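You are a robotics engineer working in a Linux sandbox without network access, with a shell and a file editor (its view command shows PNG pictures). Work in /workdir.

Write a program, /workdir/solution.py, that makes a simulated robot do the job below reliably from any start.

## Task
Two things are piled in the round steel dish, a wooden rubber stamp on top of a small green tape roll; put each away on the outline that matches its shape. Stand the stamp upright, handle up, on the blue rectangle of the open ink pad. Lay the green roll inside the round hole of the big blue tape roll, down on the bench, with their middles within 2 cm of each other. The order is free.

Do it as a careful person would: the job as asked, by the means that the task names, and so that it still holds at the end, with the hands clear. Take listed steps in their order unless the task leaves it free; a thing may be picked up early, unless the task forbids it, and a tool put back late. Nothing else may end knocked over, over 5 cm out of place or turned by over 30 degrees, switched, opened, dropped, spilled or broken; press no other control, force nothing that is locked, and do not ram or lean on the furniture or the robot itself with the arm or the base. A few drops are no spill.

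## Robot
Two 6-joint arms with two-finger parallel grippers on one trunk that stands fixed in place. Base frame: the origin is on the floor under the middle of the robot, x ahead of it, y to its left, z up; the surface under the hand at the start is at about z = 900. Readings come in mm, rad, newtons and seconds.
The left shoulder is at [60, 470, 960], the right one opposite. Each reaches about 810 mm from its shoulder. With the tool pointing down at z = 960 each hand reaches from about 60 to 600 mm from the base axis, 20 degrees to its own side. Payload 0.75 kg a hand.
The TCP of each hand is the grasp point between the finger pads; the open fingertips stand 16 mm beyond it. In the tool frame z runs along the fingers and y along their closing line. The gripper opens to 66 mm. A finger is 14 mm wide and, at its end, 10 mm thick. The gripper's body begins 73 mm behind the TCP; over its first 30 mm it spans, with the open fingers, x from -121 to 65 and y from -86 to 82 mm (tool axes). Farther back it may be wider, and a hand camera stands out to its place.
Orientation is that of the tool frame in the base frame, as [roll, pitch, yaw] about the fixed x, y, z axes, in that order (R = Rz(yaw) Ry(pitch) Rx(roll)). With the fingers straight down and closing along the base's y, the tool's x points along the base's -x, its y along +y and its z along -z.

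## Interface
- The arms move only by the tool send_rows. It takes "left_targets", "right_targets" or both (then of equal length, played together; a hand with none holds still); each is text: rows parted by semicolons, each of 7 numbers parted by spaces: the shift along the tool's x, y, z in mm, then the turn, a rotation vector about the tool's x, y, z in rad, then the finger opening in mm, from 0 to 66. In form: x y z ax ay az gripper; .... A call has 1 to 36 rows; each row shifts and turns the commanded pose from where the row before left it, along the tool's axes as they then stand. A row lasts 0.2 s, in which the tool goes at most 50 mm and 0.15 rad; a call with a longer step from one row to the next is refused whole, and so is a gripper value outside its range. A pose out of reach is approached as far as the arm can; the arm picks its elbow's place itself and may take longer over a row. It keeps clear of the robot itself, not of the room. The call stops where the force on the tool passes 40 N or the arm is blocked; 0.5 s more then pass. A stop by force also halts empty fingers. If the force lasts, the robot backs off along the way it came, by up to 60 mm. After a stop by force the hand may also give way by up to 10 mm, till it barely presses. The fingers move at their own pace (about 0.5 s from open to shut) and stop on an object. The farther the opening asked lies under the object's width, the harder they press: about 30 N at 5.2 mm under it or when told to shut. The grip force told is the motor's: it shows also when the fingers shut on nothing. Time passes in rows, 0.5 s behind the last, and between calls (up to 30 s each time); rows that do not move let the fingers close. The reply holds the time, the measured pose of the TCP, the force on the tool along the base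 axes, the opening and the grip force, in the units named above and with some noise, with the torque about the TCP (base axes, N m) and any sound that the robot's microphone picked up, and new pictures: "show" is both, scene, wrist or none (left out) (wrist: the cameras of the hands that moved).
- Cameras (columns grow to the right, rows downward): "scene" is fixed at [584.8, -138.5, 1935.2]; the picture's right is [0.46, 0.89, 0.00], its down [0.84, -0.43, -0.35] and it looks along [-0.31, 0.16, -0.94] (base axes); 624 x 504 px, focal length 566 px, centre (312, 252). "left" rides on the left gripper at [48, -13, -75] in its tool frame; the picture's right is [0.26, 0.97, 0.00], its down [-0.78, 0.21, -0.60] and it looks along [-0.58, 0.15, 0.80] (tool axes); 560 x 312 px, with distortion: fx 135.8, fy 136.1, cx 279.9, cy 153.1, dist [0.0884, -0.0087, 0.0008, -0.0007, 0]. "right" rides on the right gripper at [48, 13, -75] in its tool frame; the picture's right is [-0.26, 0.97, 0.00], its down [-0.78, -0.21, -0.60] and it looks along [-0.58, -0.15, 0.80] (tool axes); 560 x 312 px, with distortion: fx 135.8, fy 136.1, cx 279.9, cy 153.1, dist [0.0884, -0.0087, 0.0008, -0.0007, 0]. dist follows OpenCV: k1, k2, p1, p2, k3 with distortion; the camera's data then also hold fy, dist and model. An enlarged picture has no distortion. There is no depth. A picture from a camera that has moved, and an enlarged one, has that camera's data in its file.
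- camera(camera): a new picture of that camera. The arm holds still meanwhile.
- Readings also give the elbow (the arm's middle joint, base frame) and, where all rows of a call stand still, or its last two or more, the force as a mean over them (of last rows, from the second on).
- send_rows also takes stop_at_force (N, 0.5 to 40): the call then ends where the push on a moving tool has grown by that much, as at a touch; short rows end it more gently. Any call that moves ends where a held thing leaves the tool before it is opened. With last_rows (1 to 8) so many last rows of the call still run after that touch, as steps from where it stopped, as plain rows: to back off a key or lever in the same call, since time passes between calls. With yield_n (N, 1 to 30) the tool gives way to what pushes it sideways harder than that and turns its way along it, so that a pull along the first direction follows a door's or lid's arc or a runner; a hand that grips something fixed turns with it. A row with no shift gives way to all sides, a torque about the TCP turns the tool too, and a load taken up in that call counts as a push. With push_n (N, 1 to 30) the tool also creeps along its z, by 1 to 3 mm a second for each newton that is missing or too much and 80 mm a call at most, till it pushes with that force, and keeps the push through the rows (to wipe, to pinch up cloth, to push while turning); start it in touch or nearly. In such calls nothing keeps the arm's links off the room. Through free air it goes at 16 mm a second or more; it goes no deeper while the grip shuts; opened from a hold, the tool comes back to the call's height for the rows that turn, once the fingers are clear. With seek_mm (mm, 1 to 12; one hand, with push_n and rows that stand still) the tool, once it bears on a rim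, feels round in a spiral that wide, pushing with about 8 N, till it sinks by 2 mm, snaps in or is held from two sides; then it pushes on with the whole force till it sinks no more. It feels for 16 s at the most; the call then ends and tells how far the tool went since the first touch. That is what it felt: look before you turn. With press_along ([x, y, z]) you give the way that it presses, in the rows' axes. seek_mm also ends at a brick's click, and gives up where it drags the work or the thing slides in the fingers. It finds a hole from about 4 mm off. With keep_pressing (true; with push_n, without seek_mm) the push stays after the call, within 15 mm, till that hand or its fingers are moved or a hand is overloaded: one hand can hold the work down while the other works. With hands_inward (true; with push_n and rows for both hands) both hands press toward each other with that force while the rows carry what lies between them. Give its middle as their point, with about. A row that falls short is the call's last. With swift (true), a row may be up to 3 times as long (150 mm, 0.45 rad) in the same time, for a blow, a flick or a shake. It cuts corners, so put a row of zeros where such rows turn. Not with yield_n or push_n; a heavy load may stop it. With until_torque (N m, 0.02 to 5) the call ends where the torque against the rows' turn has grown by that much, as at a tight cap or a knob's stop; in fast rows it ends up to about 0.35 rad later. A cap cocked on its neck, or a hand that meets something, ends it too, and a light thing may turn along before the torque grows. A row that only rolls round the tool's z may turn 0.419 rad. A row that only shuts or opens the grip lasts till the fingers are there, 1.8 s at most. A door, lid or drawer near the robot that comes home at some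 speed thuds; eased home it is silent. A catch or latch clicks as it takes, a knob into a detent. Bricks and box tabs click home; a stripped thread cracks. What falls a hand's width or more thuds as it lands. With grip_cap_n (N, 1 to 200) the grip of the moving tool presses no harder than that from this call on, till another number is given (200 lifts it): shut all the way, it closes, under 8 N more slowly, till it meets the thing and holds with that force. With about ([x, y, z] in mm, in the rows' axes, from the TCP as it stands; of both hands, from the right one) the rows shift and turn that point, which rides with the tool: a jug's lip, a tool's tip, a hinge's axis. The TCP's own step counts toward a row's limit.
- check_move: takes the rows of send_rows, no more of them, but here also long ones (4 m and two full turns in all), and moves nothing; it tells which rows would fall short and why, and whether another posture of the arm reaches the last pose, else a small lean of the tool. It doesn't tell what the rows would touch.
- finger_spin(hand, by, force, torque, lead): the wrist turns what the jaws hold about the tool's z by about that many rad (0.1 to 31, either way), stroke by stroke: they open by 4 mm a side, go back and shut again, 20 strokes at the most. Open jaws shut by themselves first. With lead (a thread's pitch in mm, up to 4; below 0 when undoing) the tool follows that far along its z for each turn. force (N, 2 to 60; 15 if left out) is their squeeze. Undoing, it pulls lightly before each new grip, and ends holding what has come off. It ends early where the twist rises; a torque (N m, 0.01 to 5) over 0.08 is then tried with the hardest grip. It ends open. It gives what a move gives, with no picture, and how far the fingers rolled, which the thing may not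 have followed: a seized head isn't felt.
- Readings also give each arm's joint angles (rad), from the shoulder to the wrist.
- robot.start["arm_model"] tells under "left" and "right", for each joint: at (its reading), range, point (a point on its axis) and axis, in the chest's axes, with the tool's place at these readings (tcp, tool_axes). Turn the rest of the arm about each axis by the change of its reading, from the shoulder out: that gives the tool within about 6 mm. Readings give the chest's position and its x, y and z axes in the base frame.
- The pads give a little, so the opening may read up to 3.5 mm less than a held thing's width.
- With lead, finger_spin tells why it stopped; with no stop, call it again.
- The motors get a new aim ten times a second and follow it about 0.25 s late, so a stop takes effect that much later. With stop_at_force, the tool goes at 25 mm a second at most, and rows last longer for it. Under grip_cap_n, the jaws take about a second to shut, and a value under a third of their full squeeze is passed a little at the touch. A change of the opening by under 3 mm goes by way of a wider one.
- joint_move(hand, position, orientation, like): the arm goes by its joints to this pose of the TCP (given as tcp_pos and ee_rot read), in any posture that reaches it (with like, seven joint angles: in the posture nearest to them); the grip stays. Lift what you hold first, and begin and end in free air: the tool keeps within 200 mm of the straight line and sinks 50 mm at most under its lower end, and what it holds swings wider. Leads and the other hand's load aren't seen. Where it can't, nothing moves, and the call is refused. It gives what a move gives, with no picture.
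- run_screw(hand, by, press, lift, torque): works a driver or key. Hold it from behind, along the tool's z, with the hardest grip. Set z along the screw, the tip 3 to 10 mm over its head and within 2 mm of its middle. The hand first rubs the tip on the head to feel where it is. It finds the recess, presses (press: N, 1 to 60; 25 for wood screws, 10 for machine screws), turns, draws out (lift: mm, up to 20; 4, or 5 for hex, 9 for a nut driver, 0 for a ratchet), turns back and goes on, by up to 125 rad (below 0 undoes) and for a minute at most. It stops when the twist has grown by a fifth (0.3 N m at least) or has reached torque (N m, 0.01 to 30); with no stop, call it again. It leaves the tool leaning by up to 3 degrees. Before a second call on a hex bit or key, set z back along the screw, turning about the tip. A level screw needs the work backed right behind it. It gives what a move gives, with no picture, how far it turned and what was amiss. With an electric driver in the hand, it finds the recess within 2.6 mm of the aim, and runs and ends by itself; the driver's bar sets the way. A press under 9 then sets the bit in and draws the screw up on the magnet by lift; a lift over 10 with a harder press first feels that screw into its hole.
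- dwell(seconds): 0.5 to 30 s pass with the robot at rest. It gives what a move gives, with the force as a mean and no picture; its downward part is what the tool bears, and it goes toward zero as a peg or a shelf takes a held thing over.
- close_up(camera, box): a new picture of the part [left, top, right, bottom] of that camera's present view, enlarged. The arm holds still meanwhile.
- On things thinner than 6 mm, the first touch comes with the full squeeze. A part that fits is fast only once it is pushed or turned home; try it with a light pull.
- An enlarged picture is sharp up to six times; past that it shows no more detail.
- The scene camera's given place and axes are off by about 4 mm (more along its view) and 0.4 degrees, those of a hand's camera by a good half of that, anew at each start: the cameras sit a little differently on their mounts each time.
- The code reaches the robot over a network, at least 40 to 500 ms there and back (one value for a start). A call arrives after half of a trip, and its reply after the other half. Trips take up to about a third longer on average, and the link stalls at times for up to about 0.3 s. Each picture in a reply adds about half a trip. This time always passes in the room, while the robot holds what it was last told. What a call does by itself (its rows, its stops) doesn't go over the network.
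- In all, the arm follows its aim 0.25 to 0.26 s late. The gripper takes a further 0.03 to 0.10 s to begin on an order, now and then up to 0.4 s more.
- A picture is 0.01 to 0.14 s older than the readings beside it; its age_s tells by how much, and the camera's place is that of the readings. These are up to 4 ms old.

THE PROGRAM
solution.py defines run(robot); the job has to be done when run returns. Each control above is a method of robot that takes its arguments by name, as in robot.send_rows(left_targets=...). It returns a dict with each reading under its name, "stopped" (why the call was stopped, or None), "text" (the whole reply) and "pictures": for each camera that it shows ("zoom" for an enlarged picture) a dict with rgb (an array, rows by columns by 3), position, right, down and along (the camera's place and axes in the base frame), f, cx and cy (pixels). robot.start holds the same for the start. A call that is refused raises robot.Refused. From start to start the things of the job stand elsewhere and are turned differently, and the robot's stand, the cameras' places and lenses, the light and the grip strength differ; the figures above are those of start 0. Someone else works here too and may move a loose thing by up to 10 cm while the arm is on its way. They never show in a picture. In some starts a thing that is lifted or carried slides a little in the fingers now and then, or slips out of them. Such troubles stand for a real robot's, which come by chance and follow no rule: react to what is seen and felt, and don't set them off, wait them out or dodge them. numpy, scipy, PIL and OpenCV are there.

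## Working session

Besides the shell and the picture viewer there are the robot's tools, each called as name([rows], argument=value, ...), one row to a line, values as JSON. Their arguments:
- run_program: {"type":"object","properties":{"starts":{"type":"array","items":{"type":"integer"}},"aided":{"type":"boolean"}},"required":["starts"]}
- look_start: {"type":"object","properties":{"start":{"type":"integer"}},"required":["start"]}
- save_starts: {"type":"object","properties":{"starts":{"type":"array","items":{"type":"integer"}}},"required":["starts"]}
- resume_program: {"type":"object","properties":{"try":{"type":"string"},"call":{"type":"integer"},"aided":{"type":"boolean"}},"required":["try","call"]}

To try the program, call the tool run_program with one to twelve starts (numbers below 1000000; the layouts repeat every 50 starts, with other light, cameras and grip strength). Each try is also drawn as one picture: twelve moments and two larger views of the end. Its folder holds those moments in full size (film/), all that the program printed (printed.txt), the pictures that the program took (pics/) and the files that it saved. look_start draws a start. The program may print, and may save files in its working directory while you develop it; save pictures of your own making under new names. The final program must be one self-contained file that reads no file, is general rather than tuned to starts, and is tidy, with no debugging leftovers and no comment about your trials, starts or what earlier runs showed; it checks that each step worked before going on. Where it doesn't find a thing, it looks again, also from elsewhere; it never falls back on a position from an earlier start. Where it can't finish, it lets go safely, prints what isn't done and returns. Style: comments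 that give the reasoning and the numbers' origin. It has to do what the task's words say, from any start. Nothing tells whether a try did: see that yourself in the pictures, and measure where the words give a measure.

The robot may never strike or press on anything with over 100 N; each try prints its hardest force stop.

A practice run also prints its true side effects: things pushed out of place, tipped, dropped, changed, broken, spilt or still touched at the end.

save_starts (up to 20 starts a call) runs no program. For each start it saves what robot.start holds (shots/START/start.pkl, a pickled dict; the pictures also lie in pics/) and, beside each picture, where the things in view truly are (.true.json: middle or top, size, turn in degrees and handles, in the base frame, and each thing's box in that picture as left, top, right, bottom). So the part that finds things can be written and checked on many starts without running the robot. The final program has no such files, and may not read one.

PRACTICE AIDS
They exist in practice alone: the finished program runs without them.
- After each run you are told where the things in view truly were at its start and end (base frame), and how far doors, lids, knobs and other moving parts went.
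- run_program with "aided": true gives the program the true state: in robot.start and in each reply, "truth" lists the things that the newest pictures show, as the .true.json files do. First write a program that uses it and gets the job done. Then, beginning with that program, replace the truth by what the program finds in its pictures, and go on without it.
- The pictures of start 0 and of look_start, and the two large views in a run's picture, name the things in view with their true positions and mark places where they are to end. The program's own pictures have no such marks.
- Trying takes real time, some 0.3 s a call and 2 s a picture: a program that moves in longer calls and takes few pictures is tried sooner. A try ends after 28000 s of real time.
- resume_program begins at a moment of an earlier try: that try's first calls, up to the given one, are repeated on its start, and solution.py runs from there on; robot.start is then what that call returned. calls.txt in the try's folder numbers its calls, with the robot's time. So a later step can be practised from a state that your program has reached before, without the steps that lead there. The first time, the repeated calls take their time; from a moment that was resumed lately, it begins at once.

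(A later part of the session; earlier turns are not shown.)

View /workdir/runs/023_start1038/film.png

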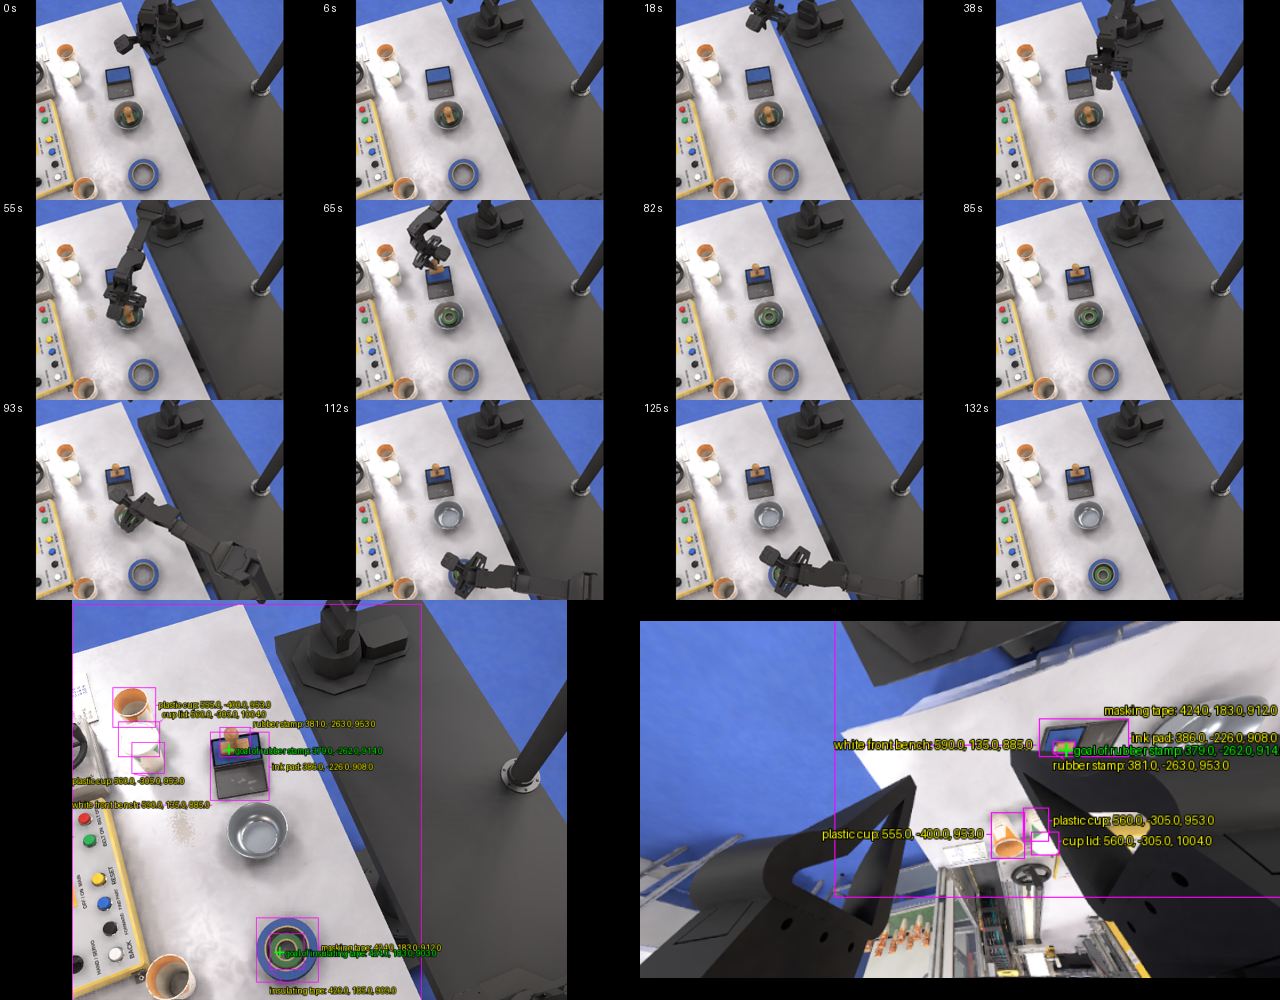

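run_program(starts=[40,41,42,43,44,45,46,47,48,49])

```text
start 40: the program ran to its end; ended at 95 s after 72 calls; force stops 0; side effects: none; picture: runs/024_start40/film.png
truly, at the start (base frame, mm): rubber stamp middle [410.0, -16.0, 965.0], turned -90.0 degrees; ink pad top [414.0, -343.0, 914.0], turned -79.0 degrees; insulating tape middle [410.0, -16.0, 916.0], turned -90.0 degrees; white front bench middle [640.0, 135.0, 885.0], turned -90.0 degrees; steel sample dish middle [410.0, -16.0, 925.0], turned -90.0 degrees; masking tape middle [405.0, 260.0, 912.0], turned -90.0 degrees; ink pad middle [450.0, -336.0, 908.0], turned -79.0 degrees; cup lid middle [610.0, -305.0, 1004.0], turned -85.0 degrees; plastic cup middle [635.0, 204.0, 953.0], turned -105.0 degrees; plastic cup middle [610.0, -305.0, 953.0], turned -85.0 degrees
truly, at the end (base frame, mm): rubber stamp middle [417.0, -341.0, 953.0], turned -79.0 degrees; ink pad top [415.0, -343.0, 914.0], turned -79.0 degrees; insulating tape middle [410.0, 259.0, 909.0], turned -89.0 degrees; white front bench middle [640.0, 135.0, 885.0], turned -90.0 degrees; ink pad middle [450.0, -336.0, 908.0], turned -79.0 degrees; masking tape middle [405.0, 260.0, 912.0], turned -90.0 degrees; plastic cup middle [605.0, -400.0, 953.0], turned -65.0 degrees; cup lid middle [610.0, -305.0, 1004.0], turned -85.0 degrees; plastic cup middle [610.0, -305.0, 953.0], turned -85.0 degrees
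truly, parts that move: blue find part key slides from 0 (shut) to 3 (open) mm: -0 at the start, -0 to -0 on the way, -0 at the end; yellow reset key slides from 0 (shut) to 3 (open) mm: -0 at the start, -0 to -0 on the way, -0 at the end; black forward key slides from 0 (shut) to 3 (open) mm: -0 at the start, -0 to -0 on the way, -0 at the end; white back key slides from 0 (shut) to 3 (open) mm: -0 at the start, -0 to -0 on the way, -0 at the end; green belt on key slides from 0 (shut) to 3 (open) mm: -0 at the start, -0 to -0 on the way, -0 at the end; red belt off key slides from 0 (shut) to 3 (open) mm: -0 at the start, -0 to -0 on the way, -0 at the end; feed handwheel turns from 0 (shut) to 360 (open) degrees: -0 at the start, -0 to -0 on the way, -0 at the end; black mode switch turns from 0 (shut) to 60 (open) degrees: 0 at the start, 0 to 0 on the way, 0 at the end
Done: the stamp stands on the ink pad and the green roll lies in the blue roll.

start 41: the program ran to its end; ended at 96 s after 71 calls; force stops 0; side effects: none; picture: runs/024_start41/film.png
truly, at the start (base frame, mm): rubber stamp middle [434.0, -50.0, 965.0], turned -90.0 degrees; ink pad top [377.0, -302.0, 914.0], turned -179.0 degrees; insulating tape middle [434.0, -50.0, 916.0], turned -90.0 degrees; white front bench middle [590.0, 135.0, 885.0], turned -90.0 degrees; masking tape middle [325.0, 232.0, 912.0], turned -90.0 degrees; steel sample dish middle [434.0, -50.0, 925.0], turned -90.0 degrees; ink pad middle [378.0, -338.0, 908.0], turned -179.0 degrees; cup lid middle [560.0, -305.0, 1004.0], turned -85.0 degrees; plastic cup middle [560.0, -305.0, 953.0], turned -85.0 degrees; plastic cup middle [659.0, 170.0, 953.0], turned -105.0 degrees; plastic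 cup middle [555.0, -400.0, 953.0], turned -65.0 degrees
truly, at the end (base frame, mm): rubber stamp middle [378.0, -303.0, 953.0], turned 1.0 degrees; insulating tape middle [326.0, 231.0, 909.0], turned -77.0 degrees; white front bench middle [590.0, 135.0, 885.0], turned -90.0 degrees; ink pad middle [378.0, -338.0, 908.0], turned -179.0 degrees; masking tape middle [325.0, 232.0, 912.0], turned -90.0 degrees; plastic cup middle [555.0, -400.0, 953.0], turned -65.0 degrees; cup lid middle [560.0, -305.0, 1004.0], turned -85.0 degrees; plastic cup middle [560.0, -305.0, 953.0], turned -85.0 degrees; green test key middle [630.0, 350.0, 947.0], slid to -0.0 (shut 0.0, open 3.0); top drawer middle [385.0, 637.0, 766.0], slid to 0.0 (shut 0.0, open 360.0)
truly, parts that move: green test key slides from 0 (shut) to 3 (open) mm: -0 at the start, -0 to -0 on the way, -0 at the end; top drawer slides from 0 (shut) to 360 (open) mm: 0 at the start, 0 to 0 on the way, 0 at the end; yellow reset key slides from 0 (shut) to 3 (open) mm: -0 at the start, -0 to -0 on the way, -0 at the end; blue find part key slides from 0 (shut) to 3 (open) mm: -0 at the start, -0 to -0 on the way, -0 at the end; green belt on key slides from 0 (shut) to 3 (open) mm: -0 at the start, -0 to -0 on the way, -0 at the end; black forward key slides from 0 (shut) to 3 (open) mm: -0 at the start, -0 to -0 on the way, -0 at the end; white back key slides from 0 (shut) to 3 (open) mm: -0 at the start, -0 to -0 on the way, -0 at the end; red main switch turns from -90 (shut) to 0 (open) degrees: 0 at the start, 0 to 0 on the way, 0 at the end
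Done: the stamp stands on the ink pad and the green roll lies in the blue roll.

start 42: the program ran to its end; ended at 108 s after 71 calls; force stops 0; side effects: none; picture: runs/024_start42/film.png
truly, at the start (base frame, mm): rubber stamp middle [324.0, 50.0, 965.0], turned -90.0 degrees; ink pad top [431.0, -179.0, 914.0], turned -1.0 degrees; insulating tape middle [324.0, 50.0, 916.0], turned -90.0 degrees; white front bench middle [590.0, 235.0, 885.0], turned -90.0 degrees; steel sample dish middle [324.0, 50.0, 925.0], turned -90.0 degrees; plastic cup middle [549.0, 270.0, 953.0], turned -105.0 degrees; masking tape middle [428.0, 381.0, 912.0], turned -90.0 degrees; plastic cup middle [555.0, -300.0, 953.0], turned -65.0 degrees; cup lid middle [560.0, -205.0, 1004.0], turned -85.0 degrees; cracked cup middle [634.0, 350.0, 953.0], turned -85.0 degrees; ink pad middle [431.0, -143.0, 908.0], turned -1.0 degrees; plastic cup middle [560.0, -205.0, 953.0], turned -85.0 degrees
truly, at the end (base frame, mm): rubber stamp middle [433.0, -178.0, 953.0], turned -179.0 degrees; ink pad top [431.0, -179.0, 914.0], turned -1.0 degrees; insulating tape middle [429.0, 379.0, 909.0], turned -92.0 degrees; white front bench middle [590.0, 235.0, 885.0], turned -90.0 degrees; masking tape middle [428.0, 381.0, 912.0], turned -90.0 degrees; plastic cup middle [555.0, -300.0, 953.0], turned -65.0 degrees; plastic cup middle [549.0, 270.0, 953.0], turned -105.0 degrees; ink pad middle [431.0, -143.0, 908.0], turned -1.0 degrees; cup lid middle [560.0, -205.0, 1004.0], turned -85.0 degrees; green test key middle [630.0, 450.0, 947.0], slid to -0.0 (shut 0.0, open 3.0); cracked cup middle [634.0, 350.0, 953.0], turned -85.0 degrees
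truly, parts that move: green test key slides from 0 (shut) to 3 (open) mm: -0 at the start, -0 to -0 on the way, -0 at the end; yellow reset key slides from 0 (shut) to 3 (open) mm: -0 at the start, -0 to -0 on the way, -0 at the end; blue find part key slides from 0 (shut) to 3 (open) mm: -0 at the start, -0 to -0 on the way, -0 at the end; green belt on key slides from 0 (shut) to 3 (open) mm: -0 at the start, -0 to -0 on the way, -0 at the end; black forward key slides from 0 (shut) to 3 (open) mm: -0 at the start, -0 to -0 on the way, -0 at the end; red belt off key slides from 0 (shut) to 3 (open) mm: -0 at the start, -0 to -0 on the way, -0 at the end; white back key slides from 0 (shut) to 3 (open) mm: -0 at the start, -0 to -0 on the way, -0 at the end; feed handwheel turns from 0 (shut) to 360 (open) degrees: -0 at the start, -0 to -0 on the way, -0 at the end
Done: the stamp stands on the ink pad and the green roll lies in the blue roll.

start 43: the program ran to its end; ended at 107 s after 73 calls; force stops 0; side effects: none; picture: runs/024_start43/film.png
truly, at the start (base frame, mm): rubber stamp middle [410.0, -14.0, 965.0], turned -90.0 degrees; ink pad top [351.0, -284.0, 914.0], turned -130.0 degrees; insulating tape middle [410.0, -14.0, 916.0], turned -90.0 degrees; white front bench middle [640.0, 135.0, 885.0], turned -90.0 degrees; ink pad middle [379.0, -307.0, 908.0], turned -130.0 degrees; steel sample dish middle [410.0, -14.0, 925.0], turned -90.0 degrees; cup lid middle [610.0, -305.0, 1004.0], turned -85.0 degrees; plastic cup middle [610.0, -305.0, 953.0], turned -85.0 degrees; plastic cup middle [605.0, -400.0, 953.0], turned -65.0 degrees; top drawer middle [435.0, 637.0, 766.0], slid to 0.0 (shut 0.0, open 360.0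); masking tape middle [490.0, 144.0, 912.0], turned -90.0 degrees
truly, at the end (base frame, mm): rubber stamp middle [354.0, -281.0, 953.0], turned -129.0 degrees; ink pad top [351.0, -284.0, 914.0], turned -130.0 degrees; insulating tape middle [492.0, 143.0, 909.0], turned -88.0 degrees; white front bench middle [640.0, 135.0, 885.0], turned -90.0 degrees; ink pad middle [379.0, -307.0, 908.0], turned -130.0 degrees; plastic cup middle [605.0, -400.0, 953.0], turned -65.0 degrees; cup lid middle [610.0, -305.0, 1004.0], turned -85.0 degrees; plastic cup middle [610.0, -305.0, 953.0], turned -85.0 degrees
truly, parts that move: top drawer slides from 0 (shut) to 360 (open) mm: 0 at the start, 0 to 0 on the way, 0 at the end; black forward key slides from 0 (shut) to 3 (open) mm: -0 at the start, -0 to -0 on the way, -0 at the end; green belt on key slides from 0 (shut) to 3 (open) mm: -0 at the start, -0 to -0 on the way, -0 at the end; white back key slides from 0 (shut) to 3 (open) mm: -0 at the start, -0 to -0 on the way, -0 at the end; red belt off key slides from 0 (shut) to 3 (open) mm: -0 at the start, -0 to -0 on the way, -0 at the end; blue find part key slides from 0 (shut) to 3 (open) mm: -0 at the start, -0 to -0 on the way, -0 at the end; black mode switch turns from 0 (shut) to 60 (open) degrees: 0 at the start, 0 to 0 on the way, 0 at the end; feed handwheel turns from 0 (shut) to 360 (open) degrees: -0 at the start, -0 to -0 on the way, -0 at the end
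Done: the stamp stands on the ink pad and the green roll lies in the blue roll.

start 44: the program ran to its end; ended at 86 s after 71 calls; force stops 0; side effects: none; picture: runs/024_start44/film.png
truly, at the start (base frame, mm): rubber stamp middle [425.0, 50.0, 965.0], turned -90.0 degrees; ink pad top [334.0, -199.0, 914.0], turned 110.0 degrees; insulating tape middle [425.0, 50.0, 916.0], turned -90.0 degrees; white front bench middle [590.0, 235.0, 885.0], turned -90.0 degrees; steel sample dish middle [425.0, 50.0, 925.0], turned -90.0 degrees; masking tape middle [469.0, 403.0, 912.0], turned -90.0 degrees; ink pad middle [300.0, -211.0, 908.0], turned 110.0 degrees; plastic cup middle [555.0, -300.0, 953.0], turned -65.0 degrees; cup lid middle [560.0, -205.0, 1004.0], turned -85.0 degrees; plastic cup middle [650.0, 270.0, 953.0], turned -105.0 degrees; plastic cup middle [560.0, -205.0, 953.0], turned -85.0 degrees
truly, at the end (base frame, mm): rubber stamp middle [335.0, -197.0, 953.0], turned -70.0 degrees; ink pad top [334.0, -199.0, 914.0], turned 110.0 degrees; insulating tape middle [468.0, 403.0, 909.0], turned -58.0 degrees; white front bench middle [590.0, 235.0, 885.0], turned -90.0 degrees; masking tape middle [469.0, 403.0, 912.0], turned -90.0 degrees; ink pad middle [300.0, -211.0, 908.0], turned 110.0 degrees; plastic cup middle [555.0, -300.0, 953.0], turned -65.0 degrees; cup lid middle [560.0, -205.0, 1004.0], turned -85.0 degrees; green test key middle [630.0, 450.0, 947.0], slid to -0.0 (shut 0.0, open 3.0); plastic cup middle [560.0, -205.0, 953.0], turned -85.0 degrees
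truly, parts that move: green test key slides from 0 (shut) to 3 (open) mm: -0 at the start, -0 to -0 on the way, -0 at the end; yellow reset key slides from 0 (shut) to 3 (open) mm: -0 at the start, -0 to -0 on the way, -0 at the end; green belt on key slides from 0 (shut) to 3 (open) mm: -0 at the start, -0 to -0 on the way, -0 at the end; blue find part key slides from 0 (shut) to 3 (open) mm: -0 at the start, -0 to -0 on the way, -0 at the end; red belt off key slides from 0 (shut) to 3 (open) mm: -0 at the start, -0 to -0 on the way, -0 at the end; black forward key slides from 0 (shut) to 3 (open) mm: -0 at the start, -0 to -0 on the way, -0 at the end; white back key slides from 0 (shut) to 3 (open) mm: -0 at the start, -0 to -0 on the way, -0 at the end; feed handwheel turns from 0 (shut) to 360 (open) degrees: -0 at the start, -0 to -0 on the way, -0 at the end
Done: the stamp stands on the ink pad and the green roll lies in the blue roll.

start 45: the program ran to its end; ended at 111 s after 70 calls; force stops 0; side effects: none; picture: runs/024_start45/film.png
truly, at the start (base frame, mm): rubber stamp middle [467.0, 0.0, 965.0], turned -90.0 degrees; ink pad top [405.0, -210.0, 914.0], turned -151.0 degrees; insulating tape middle [467.0, 0.0, 916.0], turned -90.0 degrees; white front bench middle [640.0, 185.0, 885.0], turned -90.0 degrees; ink pad middle [422.0, -242.0, 908.0], turned -151.0 degrees; steel sample dish middle [467.0, 0.0, 925.0], turned -90.0 degrees; masking tape middle [557.0, 242.0, 912.0], turned -90.0 degrees; cup lid middle [610.0, -255.0, 1004.0], turned -85.0 degrees; plastic cup middle [610.0, -255.0, 953.0], turned -85.0 degrees
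truly, at the end (base frame, mm): rubber stamp middle [405.0, -210.0, 953.0], turned -150.0 degrees; ink pad top [405.0, -210.0, 914.0], turned -151.0 degrees; insulating tape middle [559.0, 237.0, 909.0], turned -45.0 degrees; white front bench middle [640.0, 185.0, 885.0], turned -90.0 degrees; ink pad middle [422.0, -242.0, 908.0], turned -151.0 degrees; plastic cup middle [605.0, -350.0, 953.0], turned -65.0 degrees; cup lid middle [610.0, -255.0, 1004.0], turned -85.0 degrees; masking tape middle [557.0, 242.0, 912.0], turned -90.0 degrees
truly, parts that move: yellow reset key slides from 0 (shut) to 3 (open) mm: -0 at the start, -0 to -0 on the way, -0 at the end; blue find part key slides from 0 (shut) to 3 (open) mm: -0 at the start, -0 to -0 on the way, -0 at the end; green belt on key slides from 0 (shut) to 3 (open) mm: -0 at the start, -0 to -0 on the way, -0 at the end; black forward key slides from 0 (shut) to 3 (open) mm: -0 at the start, -0 to -0 on the way, -0 at the end; red belt off key slides from 0 (shut) to 3 (open) mm: -0 at the start, -0 to -0 on the way, -0 at the end; white back key slides from 0 (shut) to 3 (open) mm: -0 at the start, -0 to -0 on the way, -0 at the end; feed handwheel turns from 0 (shut) to 360 (open) degrees: -0 at the start, -0 to -0 on the way, -0 at the end; red emergency stop button slides from 0 (shut) to 6 (open) mm: 0 at the start, 0 to 0 on the way, 0 at the end
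Done: the stamp stands on the ink pad and the green roll lies in the blue roll.

start 46: the program ran to its end; ended at 87 s after 72 calls; force stops 0; side effects: none; picture: runs/024_start46/film.png
truly, at the start (base frame, mm): rubber stamp middle [360.0, -8.0, 965.0], turned -90.0 degrees; ink pad top [271.0, -295.0, 914.0], turned -81.0 degrees; insulating tape middle [360.0, -8.0, 916.0], turned -90.0 degrees; white front bench middle [590.0, 135.0, 885.0], turned -90.0 degrees; steel sample dish middle [360.0, -8.0, 925.0], turned -90.0 degrees; ink pad middle [307.0, -289.0, 908.0], turned -81.0 degrees; masking tape middle [443.0, 326.0, 912.0], turned -90.0 degrees; cup lid middle [560.0, -305.0, 1004.0], turned -85.0 degrees; plastic cup middle [585.0, 212.0, 953.0], turned -105.0 degrees; plastic cup middle [560.0, -305.0, 953.0], turned -85.0 degrees
truly, at the end (base frame, mm): rubber stamp middle [273.0, -291.0, 953.0], turned -80.0 degrees; ink pad top [271.0, -295.0, 914.0], turned -81.0 degrees; insulating tape middle [445.0, 330.0, 909.0], turned -17.0 degrees; white front bench middle [590.0, 135.0, 885.0], turned -90.0 degrees; ink pad middle [307.0, -289.0, 908.0], turned -81.0 degrees; masking tape middle [443.0, 326.0, 912.0], turned -90.0 degrees; plastic cup middle [555.0, -400.0, 953.0], turned -65.0 degrees; cup lid middle [560.0, -305.0, 1004.0], turned -85.0 degrees; plastic cup middle [560.0, -305.0, 953.0], turned -85.0 degrees; kitchen scale tare button middle [544.0, 675.0, 919.0], slid to -0.0 (shut 0.0, open 2.0); green test key middle [630.0, 350.0, 947.0], slid to -0.0 (shut 0.0, open 3.0)
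truly, parts that move: green test key slides from 0 (shut) to 3 (open) mm: -0 at the start, -0 to -0 on the way, -0 at the end; blue find part key slides from 0 (shut) to 3 (open) mm: -0 at the start, -0 to -0 on the way, -0 at the end; yellow reset key slides from 0 (shut) to 3 (open) mm: -0 at the start, -0 to -0 on the way, -0 at the end; black forward key slides from 0 (shut) to 3 (open) mm: -0 at the start, -0 to -0 on the way, -0 at the end; green belt on key slides from 0 (shut) to 3 (open) mm: -0 at the start, -0 to -0 on the way, -0 at the end; white back key slides from 0 (shut) to 3 (open) mm: -0 at the start, -0 to -0 on the way, -0 at the end; red belt off key slides from 0 (shut) to 3 (open) mm: -0 at the start, -0 to -0 on the way, -0 at the end; red main switch turns from -90 (shut) to 0 (open) degrees: 0 at the start, 0 to 0 on the way, 0 at the end
Done: the stamp stands on the ink pad and the green roll lies in the blue roll.

start 47: the program ran to its end; ended at 110 s after 86 calls; force stops 0; side effects: none; picture: runs/024_start47/film.png
truly, at the start (base frame, mm): rubber stamp middle [443.0, 0.0, 965.0], turned -90.0 degrees; ink pad top [421.0, -199.0, 914.0], turned 165.0 degrees; insulating tape middle [443.0, 0.0, 916.0], turned -90.0 degrees; white front bench middle [640.0, 185.0, 885.0], turned -90.0 degrees; ink pad middle [411.0, -234.0, 908.0], turned 165.0 degrees; steel sample dish middle [443.0, 0.0, 925.0], turned -90.0 degrees; masking tape middle [442.0, 377.0, 912.0], turned -90.0 degrees; cup lid middle [610.0, -255.0, 1004.0], turned -85.0 degrees; plastic cup middle [610.0, -255.0, 953.0], turned -85.0 degrees
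truly, at the end (base frame, mm): rubber stamp middle [423.0, -198.0, 953.0], turned 165.0 degrees; ink pad top [421.0, -199.0, 914.0], turned 165.0 degrees; insulating tape middle [446.0, 380.0, 909.0], turned -80.0 degrees; white front bench middle [640.0, 185.0, 885.0], turned -90.0 degrees; masking tape middle [442.0, 377.0, 912.0], turned -90.0 degrees; ink pad middle [411.0, -234.0, 908.0], turned 165.0 degrees; plastic cup middle [605.0, -350.0, 953.0], turned -65.0 degrees; cup lid middle [610.0, -255.0, 1004.0], turned -85.0 degrees
truly, parts that move: yellow reset key slides from 0 (shut) to 3 (open) mm: -0 at the start, -0 to -0 on the way, -0 at the end; blue find part key slides from 0 (shut) to 3 (open) mm: -0 at the start, -0 to -0 on the way, -0 at the end; black forward key slides from 0 (shut) to 3 (open) mm: -0 at the start, -0 to -0 on the way, -0 at the end; white back key slides from 0 (shut) to 3 (open) mm: -0 at the start, -0 to -0 on the way, -0 at the end; red main switch turns from -90 (shut) to 0 (open) degrees: 0 at the start, 0 to 0 on the way, 0 at the end; green belt on key slides from 0 (shut) to 3 (open) mm: -0 at the start, -0 to -0 on the way, -0 at the end; red belt off key slides from 0 (shut) to 3 (open) mm: -0 at the start, -0 to -0 on the way, -0 at the end; feed handwheel turns from 0 (shut) to 360 (open) degrees: -0 at the start, -0 to -0 on the way, -0 at the end
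Done: the stamp stands on the ink pad and the green roll lies in the blue roll.

start 48: the program ran to its end; ended at 89 s after 72 calls; force stops 0; side effects: none; picture: runs/024_start48/film.png
truly, at the start (base frame, mm): rubber stamp middle [393.0, 0.0, 965.0], turned -90.0 degrees; ink pad top [371.0, -190.0, 914.0], turned 101.0 degrees; insulating tape middle [393.0, 0.0, 916.0], turned -90.0 degrees; white front bench middle [590.0, 185.0, 885.0], turned -90.0 degrees; masking tape middle [317.0, 211.0, 912.0], turned -90.0 degrees; steel sample dish middle [393.0, 0.0, 925.0], turned -90.0 degrees; ink pad middle [335.0, -197.0, 908.0], turned 101.0 degrees; cup lid middle [560.0, -255.0, 1004.0], turned -85.0 degrees; plastic cup middle [560.0, -255.0, 953.0], turned -85.0 degrees; plastic cup middle [618.0, 220.0, 953.0], turned -105.0 degrees; plastic cup middle [555.0, -350.0, 953.0], turned -65.0 degrees
truly, at the end (base frame, mm): rubber stamp middle [373.0, -190.0, 953.0], turned -79.0 degrees; ink pad top [371.0, -190.0, 914.0], turned 101.0 degrees; insulating tape middle [321.0, 212.0, 909.0], turned -79.0 degrees; white front bench middle [590.0, 185.0, 885.0], turned -90.0 degrees; masking tape middle [317.0, 211.0, 912.0], turned -90.0 degrees; ink pad middle [335.0, -197.0, 908.0], turned 101.0 degrees; plastic cup middle [555.0, -350.0, 953.0], turned -65.0 degrees; green test key middle [630.0, 400.0, 947.0], slid to -0.0 (shut 0.0, open 3.0)
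truly, parts that move: yellow reset key slides from 0 (shut) to 3 (open) mm: -0 at the start, -0 to -0 on the way, -0 at the end; blue find part key slides from 0 (shut) to 3 (open) mm: -0 at the start, -0 to -0 on the way, -0 at the end; green belt on key slides from 0 (shut) to 3 (open) mm: -0 at the start, -0 to -0 on the way, -0 at the end; black forward key slides from 0 (shut) to 3 (open) mm: -0 at the start, -0 to -0 on the way, -0 at the end; red belt off key slides from 0 (shut) to 3 (open) mm: -0 at the start, -0 to -0 on the way, -0 at the end; white back key slides from 0 (shut) to 3 (open) mm: -0 at the start, -0 to -0 on the way, -0 at the end; green test key slides from 0 (shut) to 3 (open) mm: -0 at the start, -0 to -0 on the way, -0 at the end; red main switch turns from -90 (shut) to 0 (open) degrees: 0 at the start, 0 to 0 on the way, 0 at the end
Done: the stamp stands on the ink pad and the green roll lies in the blue roll.

start 49: the program ran to its end; ended at 98 s after 72 calls; force stops 0; side effects: none; picture: runs/024_start49/film.png
truly, at the start (base frame, mm): rubber stamp middle [299.0, 50.0, 965.0], turned -90.0 degrees; ink pad top [289.0, -183.0, 914.0], turned -179.0 degrees; insulating tape middle [299.0, 50.0, 916.0], turned -90.0 degrees; white front bench middle [590.0, 235.0, 885.0], turned -90.0 degrees; steel sample dish middle [299.0, 50.0, 925.0], turned -90.0 degrees; masking tape middle [387.0, 371.0, 912.0], turned -90.0 degrees; plastic cup middle [524.0, 270.0, 953.0], turned -105.0 degrees; plastic cup middle [555.0, -300.0, 953.0], turned -65.0 degrees; ink pad middle [290.0, -219.0, 908.0], turned -179.0 degrees; cup lid middle [560.0, -205.0, 1004.0], turned -85.0 degrees; cracked cup middle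 [609.0, 350.0, 953.0], turned -85.0 degrees; plastic cup middle [560.0, -205.0, 953.0], turned -85.0 degrees
truly, at the end (base frame, mm): rubber stamp middle [290.0, -178.0, 953.0], turned -178.0 degrees; ink pad top [289.0, -183.0, 914.0], turned -179.0 degrees; insulating tape middle [390.0, 366.0, 909.0], turned -96.0 degrees; white front bench middle [590.0, 235.0, 885.0], turned -90.0 degrees; masking tape middle [387.0, 371.0, 912.0], turned -90.0 degrees; ink pad middle [290.0, -219.0, 908.0], turned -179.0 degrees; plastic cup middle [524.0, 270.0, 953.0], turned -105.0 degrees; plastic cup middle [555.0, -300.0, 953.0], turned -65.0 degrees; cracked cup middle [609.0, 350.0, 953.0], turned -85.0 degrees; cup lid middle [560.0, -205.0, 1004.0], turned -85.0 degrees; green test key middle [630.0, 450.0, 947.0], slid to -0.0 (shut 0.0, open 3.0)
truly, parts that move: green test key slides from 0 (shut) to 3 (open) mm: -0 at the start, -0 to -0 on the way, -0 at the end; yellow reset key slides from 0 (shut) to 3 (open) mm: -0 at the start, -0 to -0 on the way, -0 at the end; blue find part key slides from 0 (shut) to 3 (open) mm: -0 at the start, -0 to -0 on the way, -0 at the end; green belt on key slides from 0 (shut) to 3 (open) mm: -0 at the start, -0 to -0 on the way, -0 at the end; black forward key slides from 0 (shut) to 3 (open) mm: -0 at the start, -0 to -0 on the way, -0 at the end; white back key slides from 0 (shut) to 3 (open) mm: -0 at the start, -0 to -0 on the way, -0 at the end; feed handwheel turns from 0 (shut) to 360 (open) degrees: -0 at the start, -0 to -0 on the way, -0 at the end; red belt off key slides from 0 (shut) to 3 (open) mm: -0 at the start, -0 to -0 on the way, -0 at the end
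Done: the stamp stands on the ink pad and the green roll lies in the blue roll.
```

```bash
cd /workdir; ls runs/024_start47/film | tr '\n' ' '; echo; cat runs/024_start4*/printed.txt | sort | uniq -c; grep -v send_rows runs/024_start47/calls.txt | tr -s ' ' | tr '\n' '|'; echo
python3 - <<'E'
import glob,numpy as np
from PIL import Image, ImageDraw
ims=[]
for s in range(40,50):
    im=Image.open(f'runs/024_start{s}/film.png').convert('RGB').crop((72,600,568,1000)).resize((446,360))
    ImageDraw.Draw(im).text((4,4),str(s),fill=(255,0,0)); ims.append(im)
m=Image.new('RGB',(446*4,360*3))
for k,i in enumerate(ims): m.paste(i,(k%4*446,k//4*360))
m.save('dev/end.png')
# green, blue, stamp, pad (from the run report)
D={40:((410,259),(405,260),(417,-341),(415,-343)),41:((326,231),(325,232),(378,-303),(377,-302)),42:((429,379),(428,381),(433,-178),(431,-179)),43:((492,143),(490,144),(354,-281),(351,-284)),44:((468,403),(469,403),(335,-197),(334,-199)),45:((559,237),(557,242),(405,-210),(405,-210)),46:((445,330),(443,326),(273,-291),(271,-295)),47:((446,380),(442,377),(423,-198),(421,-199)),48:((321,212),(317,211),(373,-190),(371,-190)),49:((390,366),(387,371),(290,-178),(289,-183))}
for s,(g,b,t,p) in D.items(): print(s,'rolls %.1f'%np.hypot(*np.subtract(g,b)),'stamp %.1f'%np.hypot(*np.subtract(t,p)),end=' | ')
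E
echo; md5sum solution.py; cmp solution.py dev/core.py && echo same
```

```text
00_0s.png 01_5s.png 02_24s.png 03_37s.png 04_48s.png 05_54s.png 06_59s.png 07_70s.png 08_81s.png 09_93s.png 10_106s.png 11_110s.png 
     10 Done: the stamp stands on the ink pad and the green roll lies in the blue roll.
3 5.1 s camera|4 5.3 s camera|5 7.4 s close_up|6 7.8 s close_up|7 8.4 s close_up|8 9.0 s camera|9 11.7 s close_up|10 13.7 s close_up|11 15.4 s close_up|37 54.0 s camera|38 54.2 s close_up|39 56.5 s close_up|40 57.1 s close_up|41 57.8 s camera|42 58.0 s camera|43 58.6 s close_up|44 58.9 s camera|45 59.2 s close_up|47 63.2 s camera|48 63.5 s close_up|49 63.9 s camera|50 64.2 s close_up|81 105.7 s camera|82 106.0 s close_up|83 108.4 s close_up|84 109.0 s close_up|85 109.7 s camera|86 110.0 s close_up|
40 rolls 5.1 stamp 2.8 | 41 rolls 1.4 stamp 1.4 | 42 rolls 2.2 stamp 2.2 | 43 rolls 2.2 stamp 4.2 | 44 rolls 1.0 stamp 2.2 | 45 rolls 5.4 stamp 0.0 | 46 rolls 4.5 stamp 4.5 | 47 rolls 5.0 stamp 2.2 | 48 rolls 4.1 stamp 2.0 | 49 rolls 5.8 stamp 5.1 | 
a8229adb45cfa390aaeb34fbc01b4ed0  solution.py
same
```

View /workdir/dev/end.png

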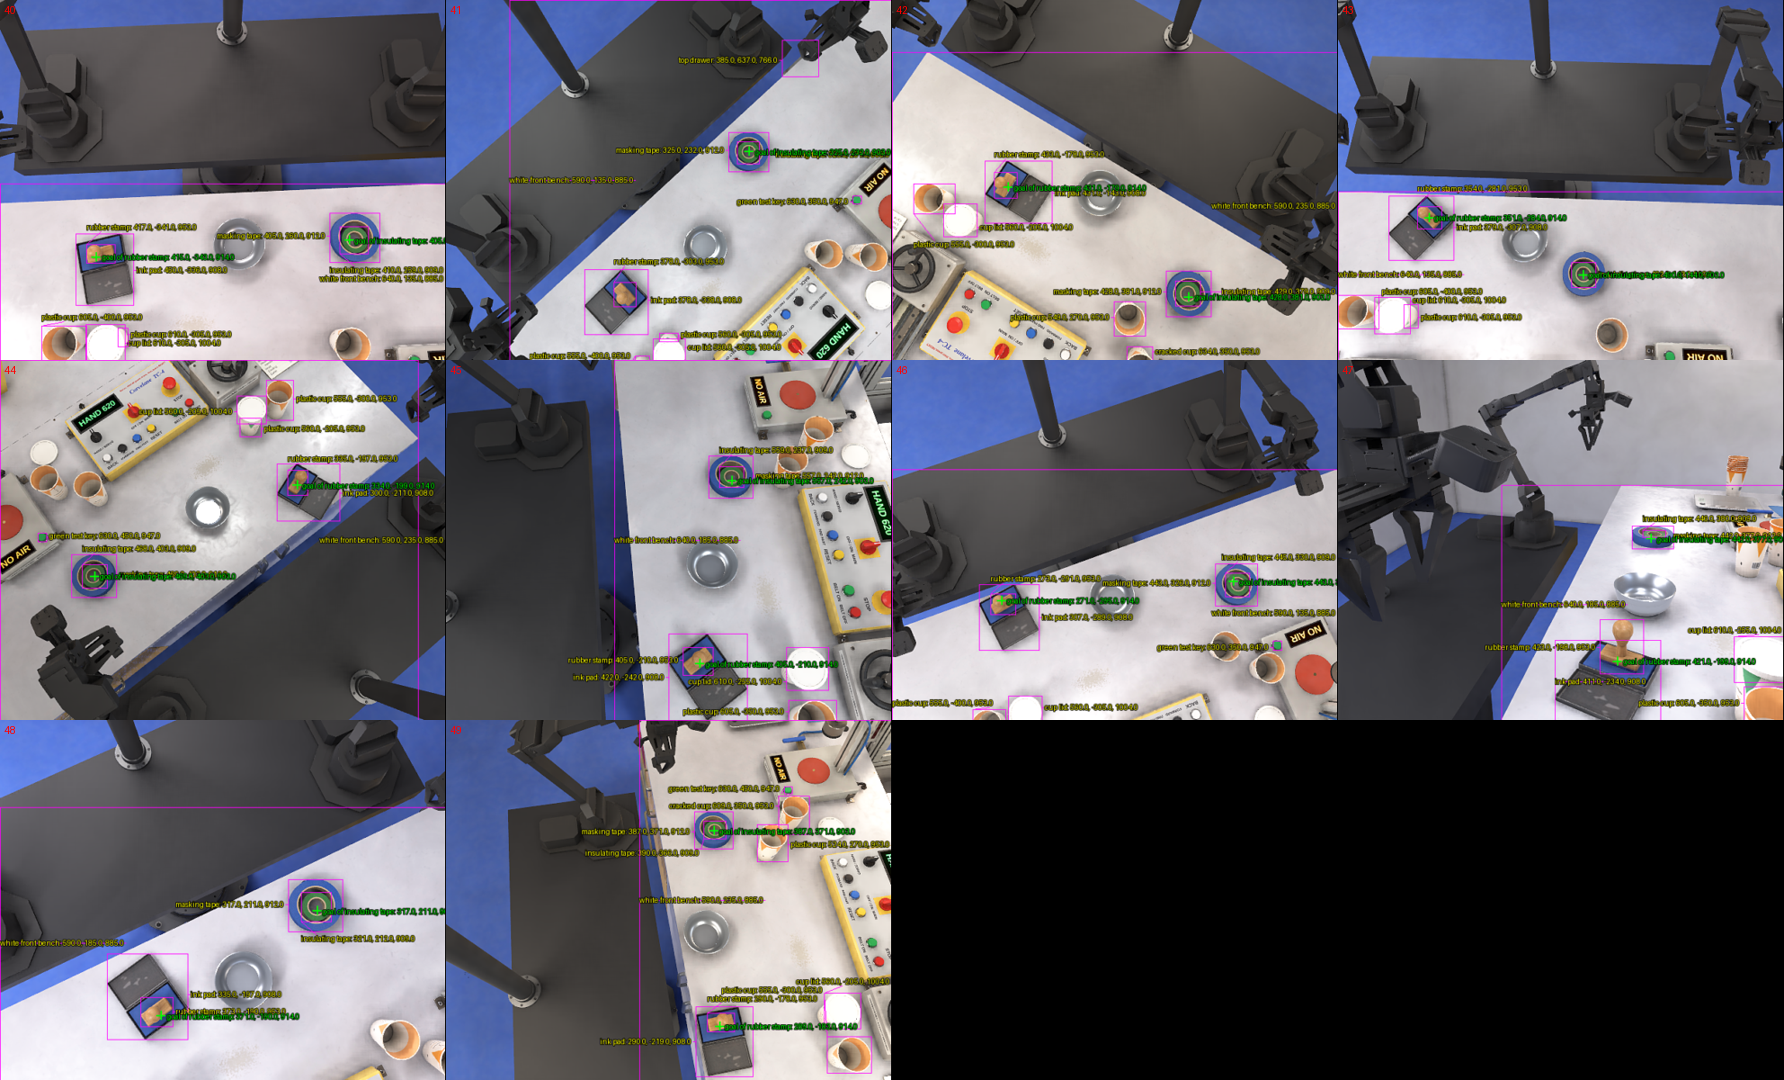

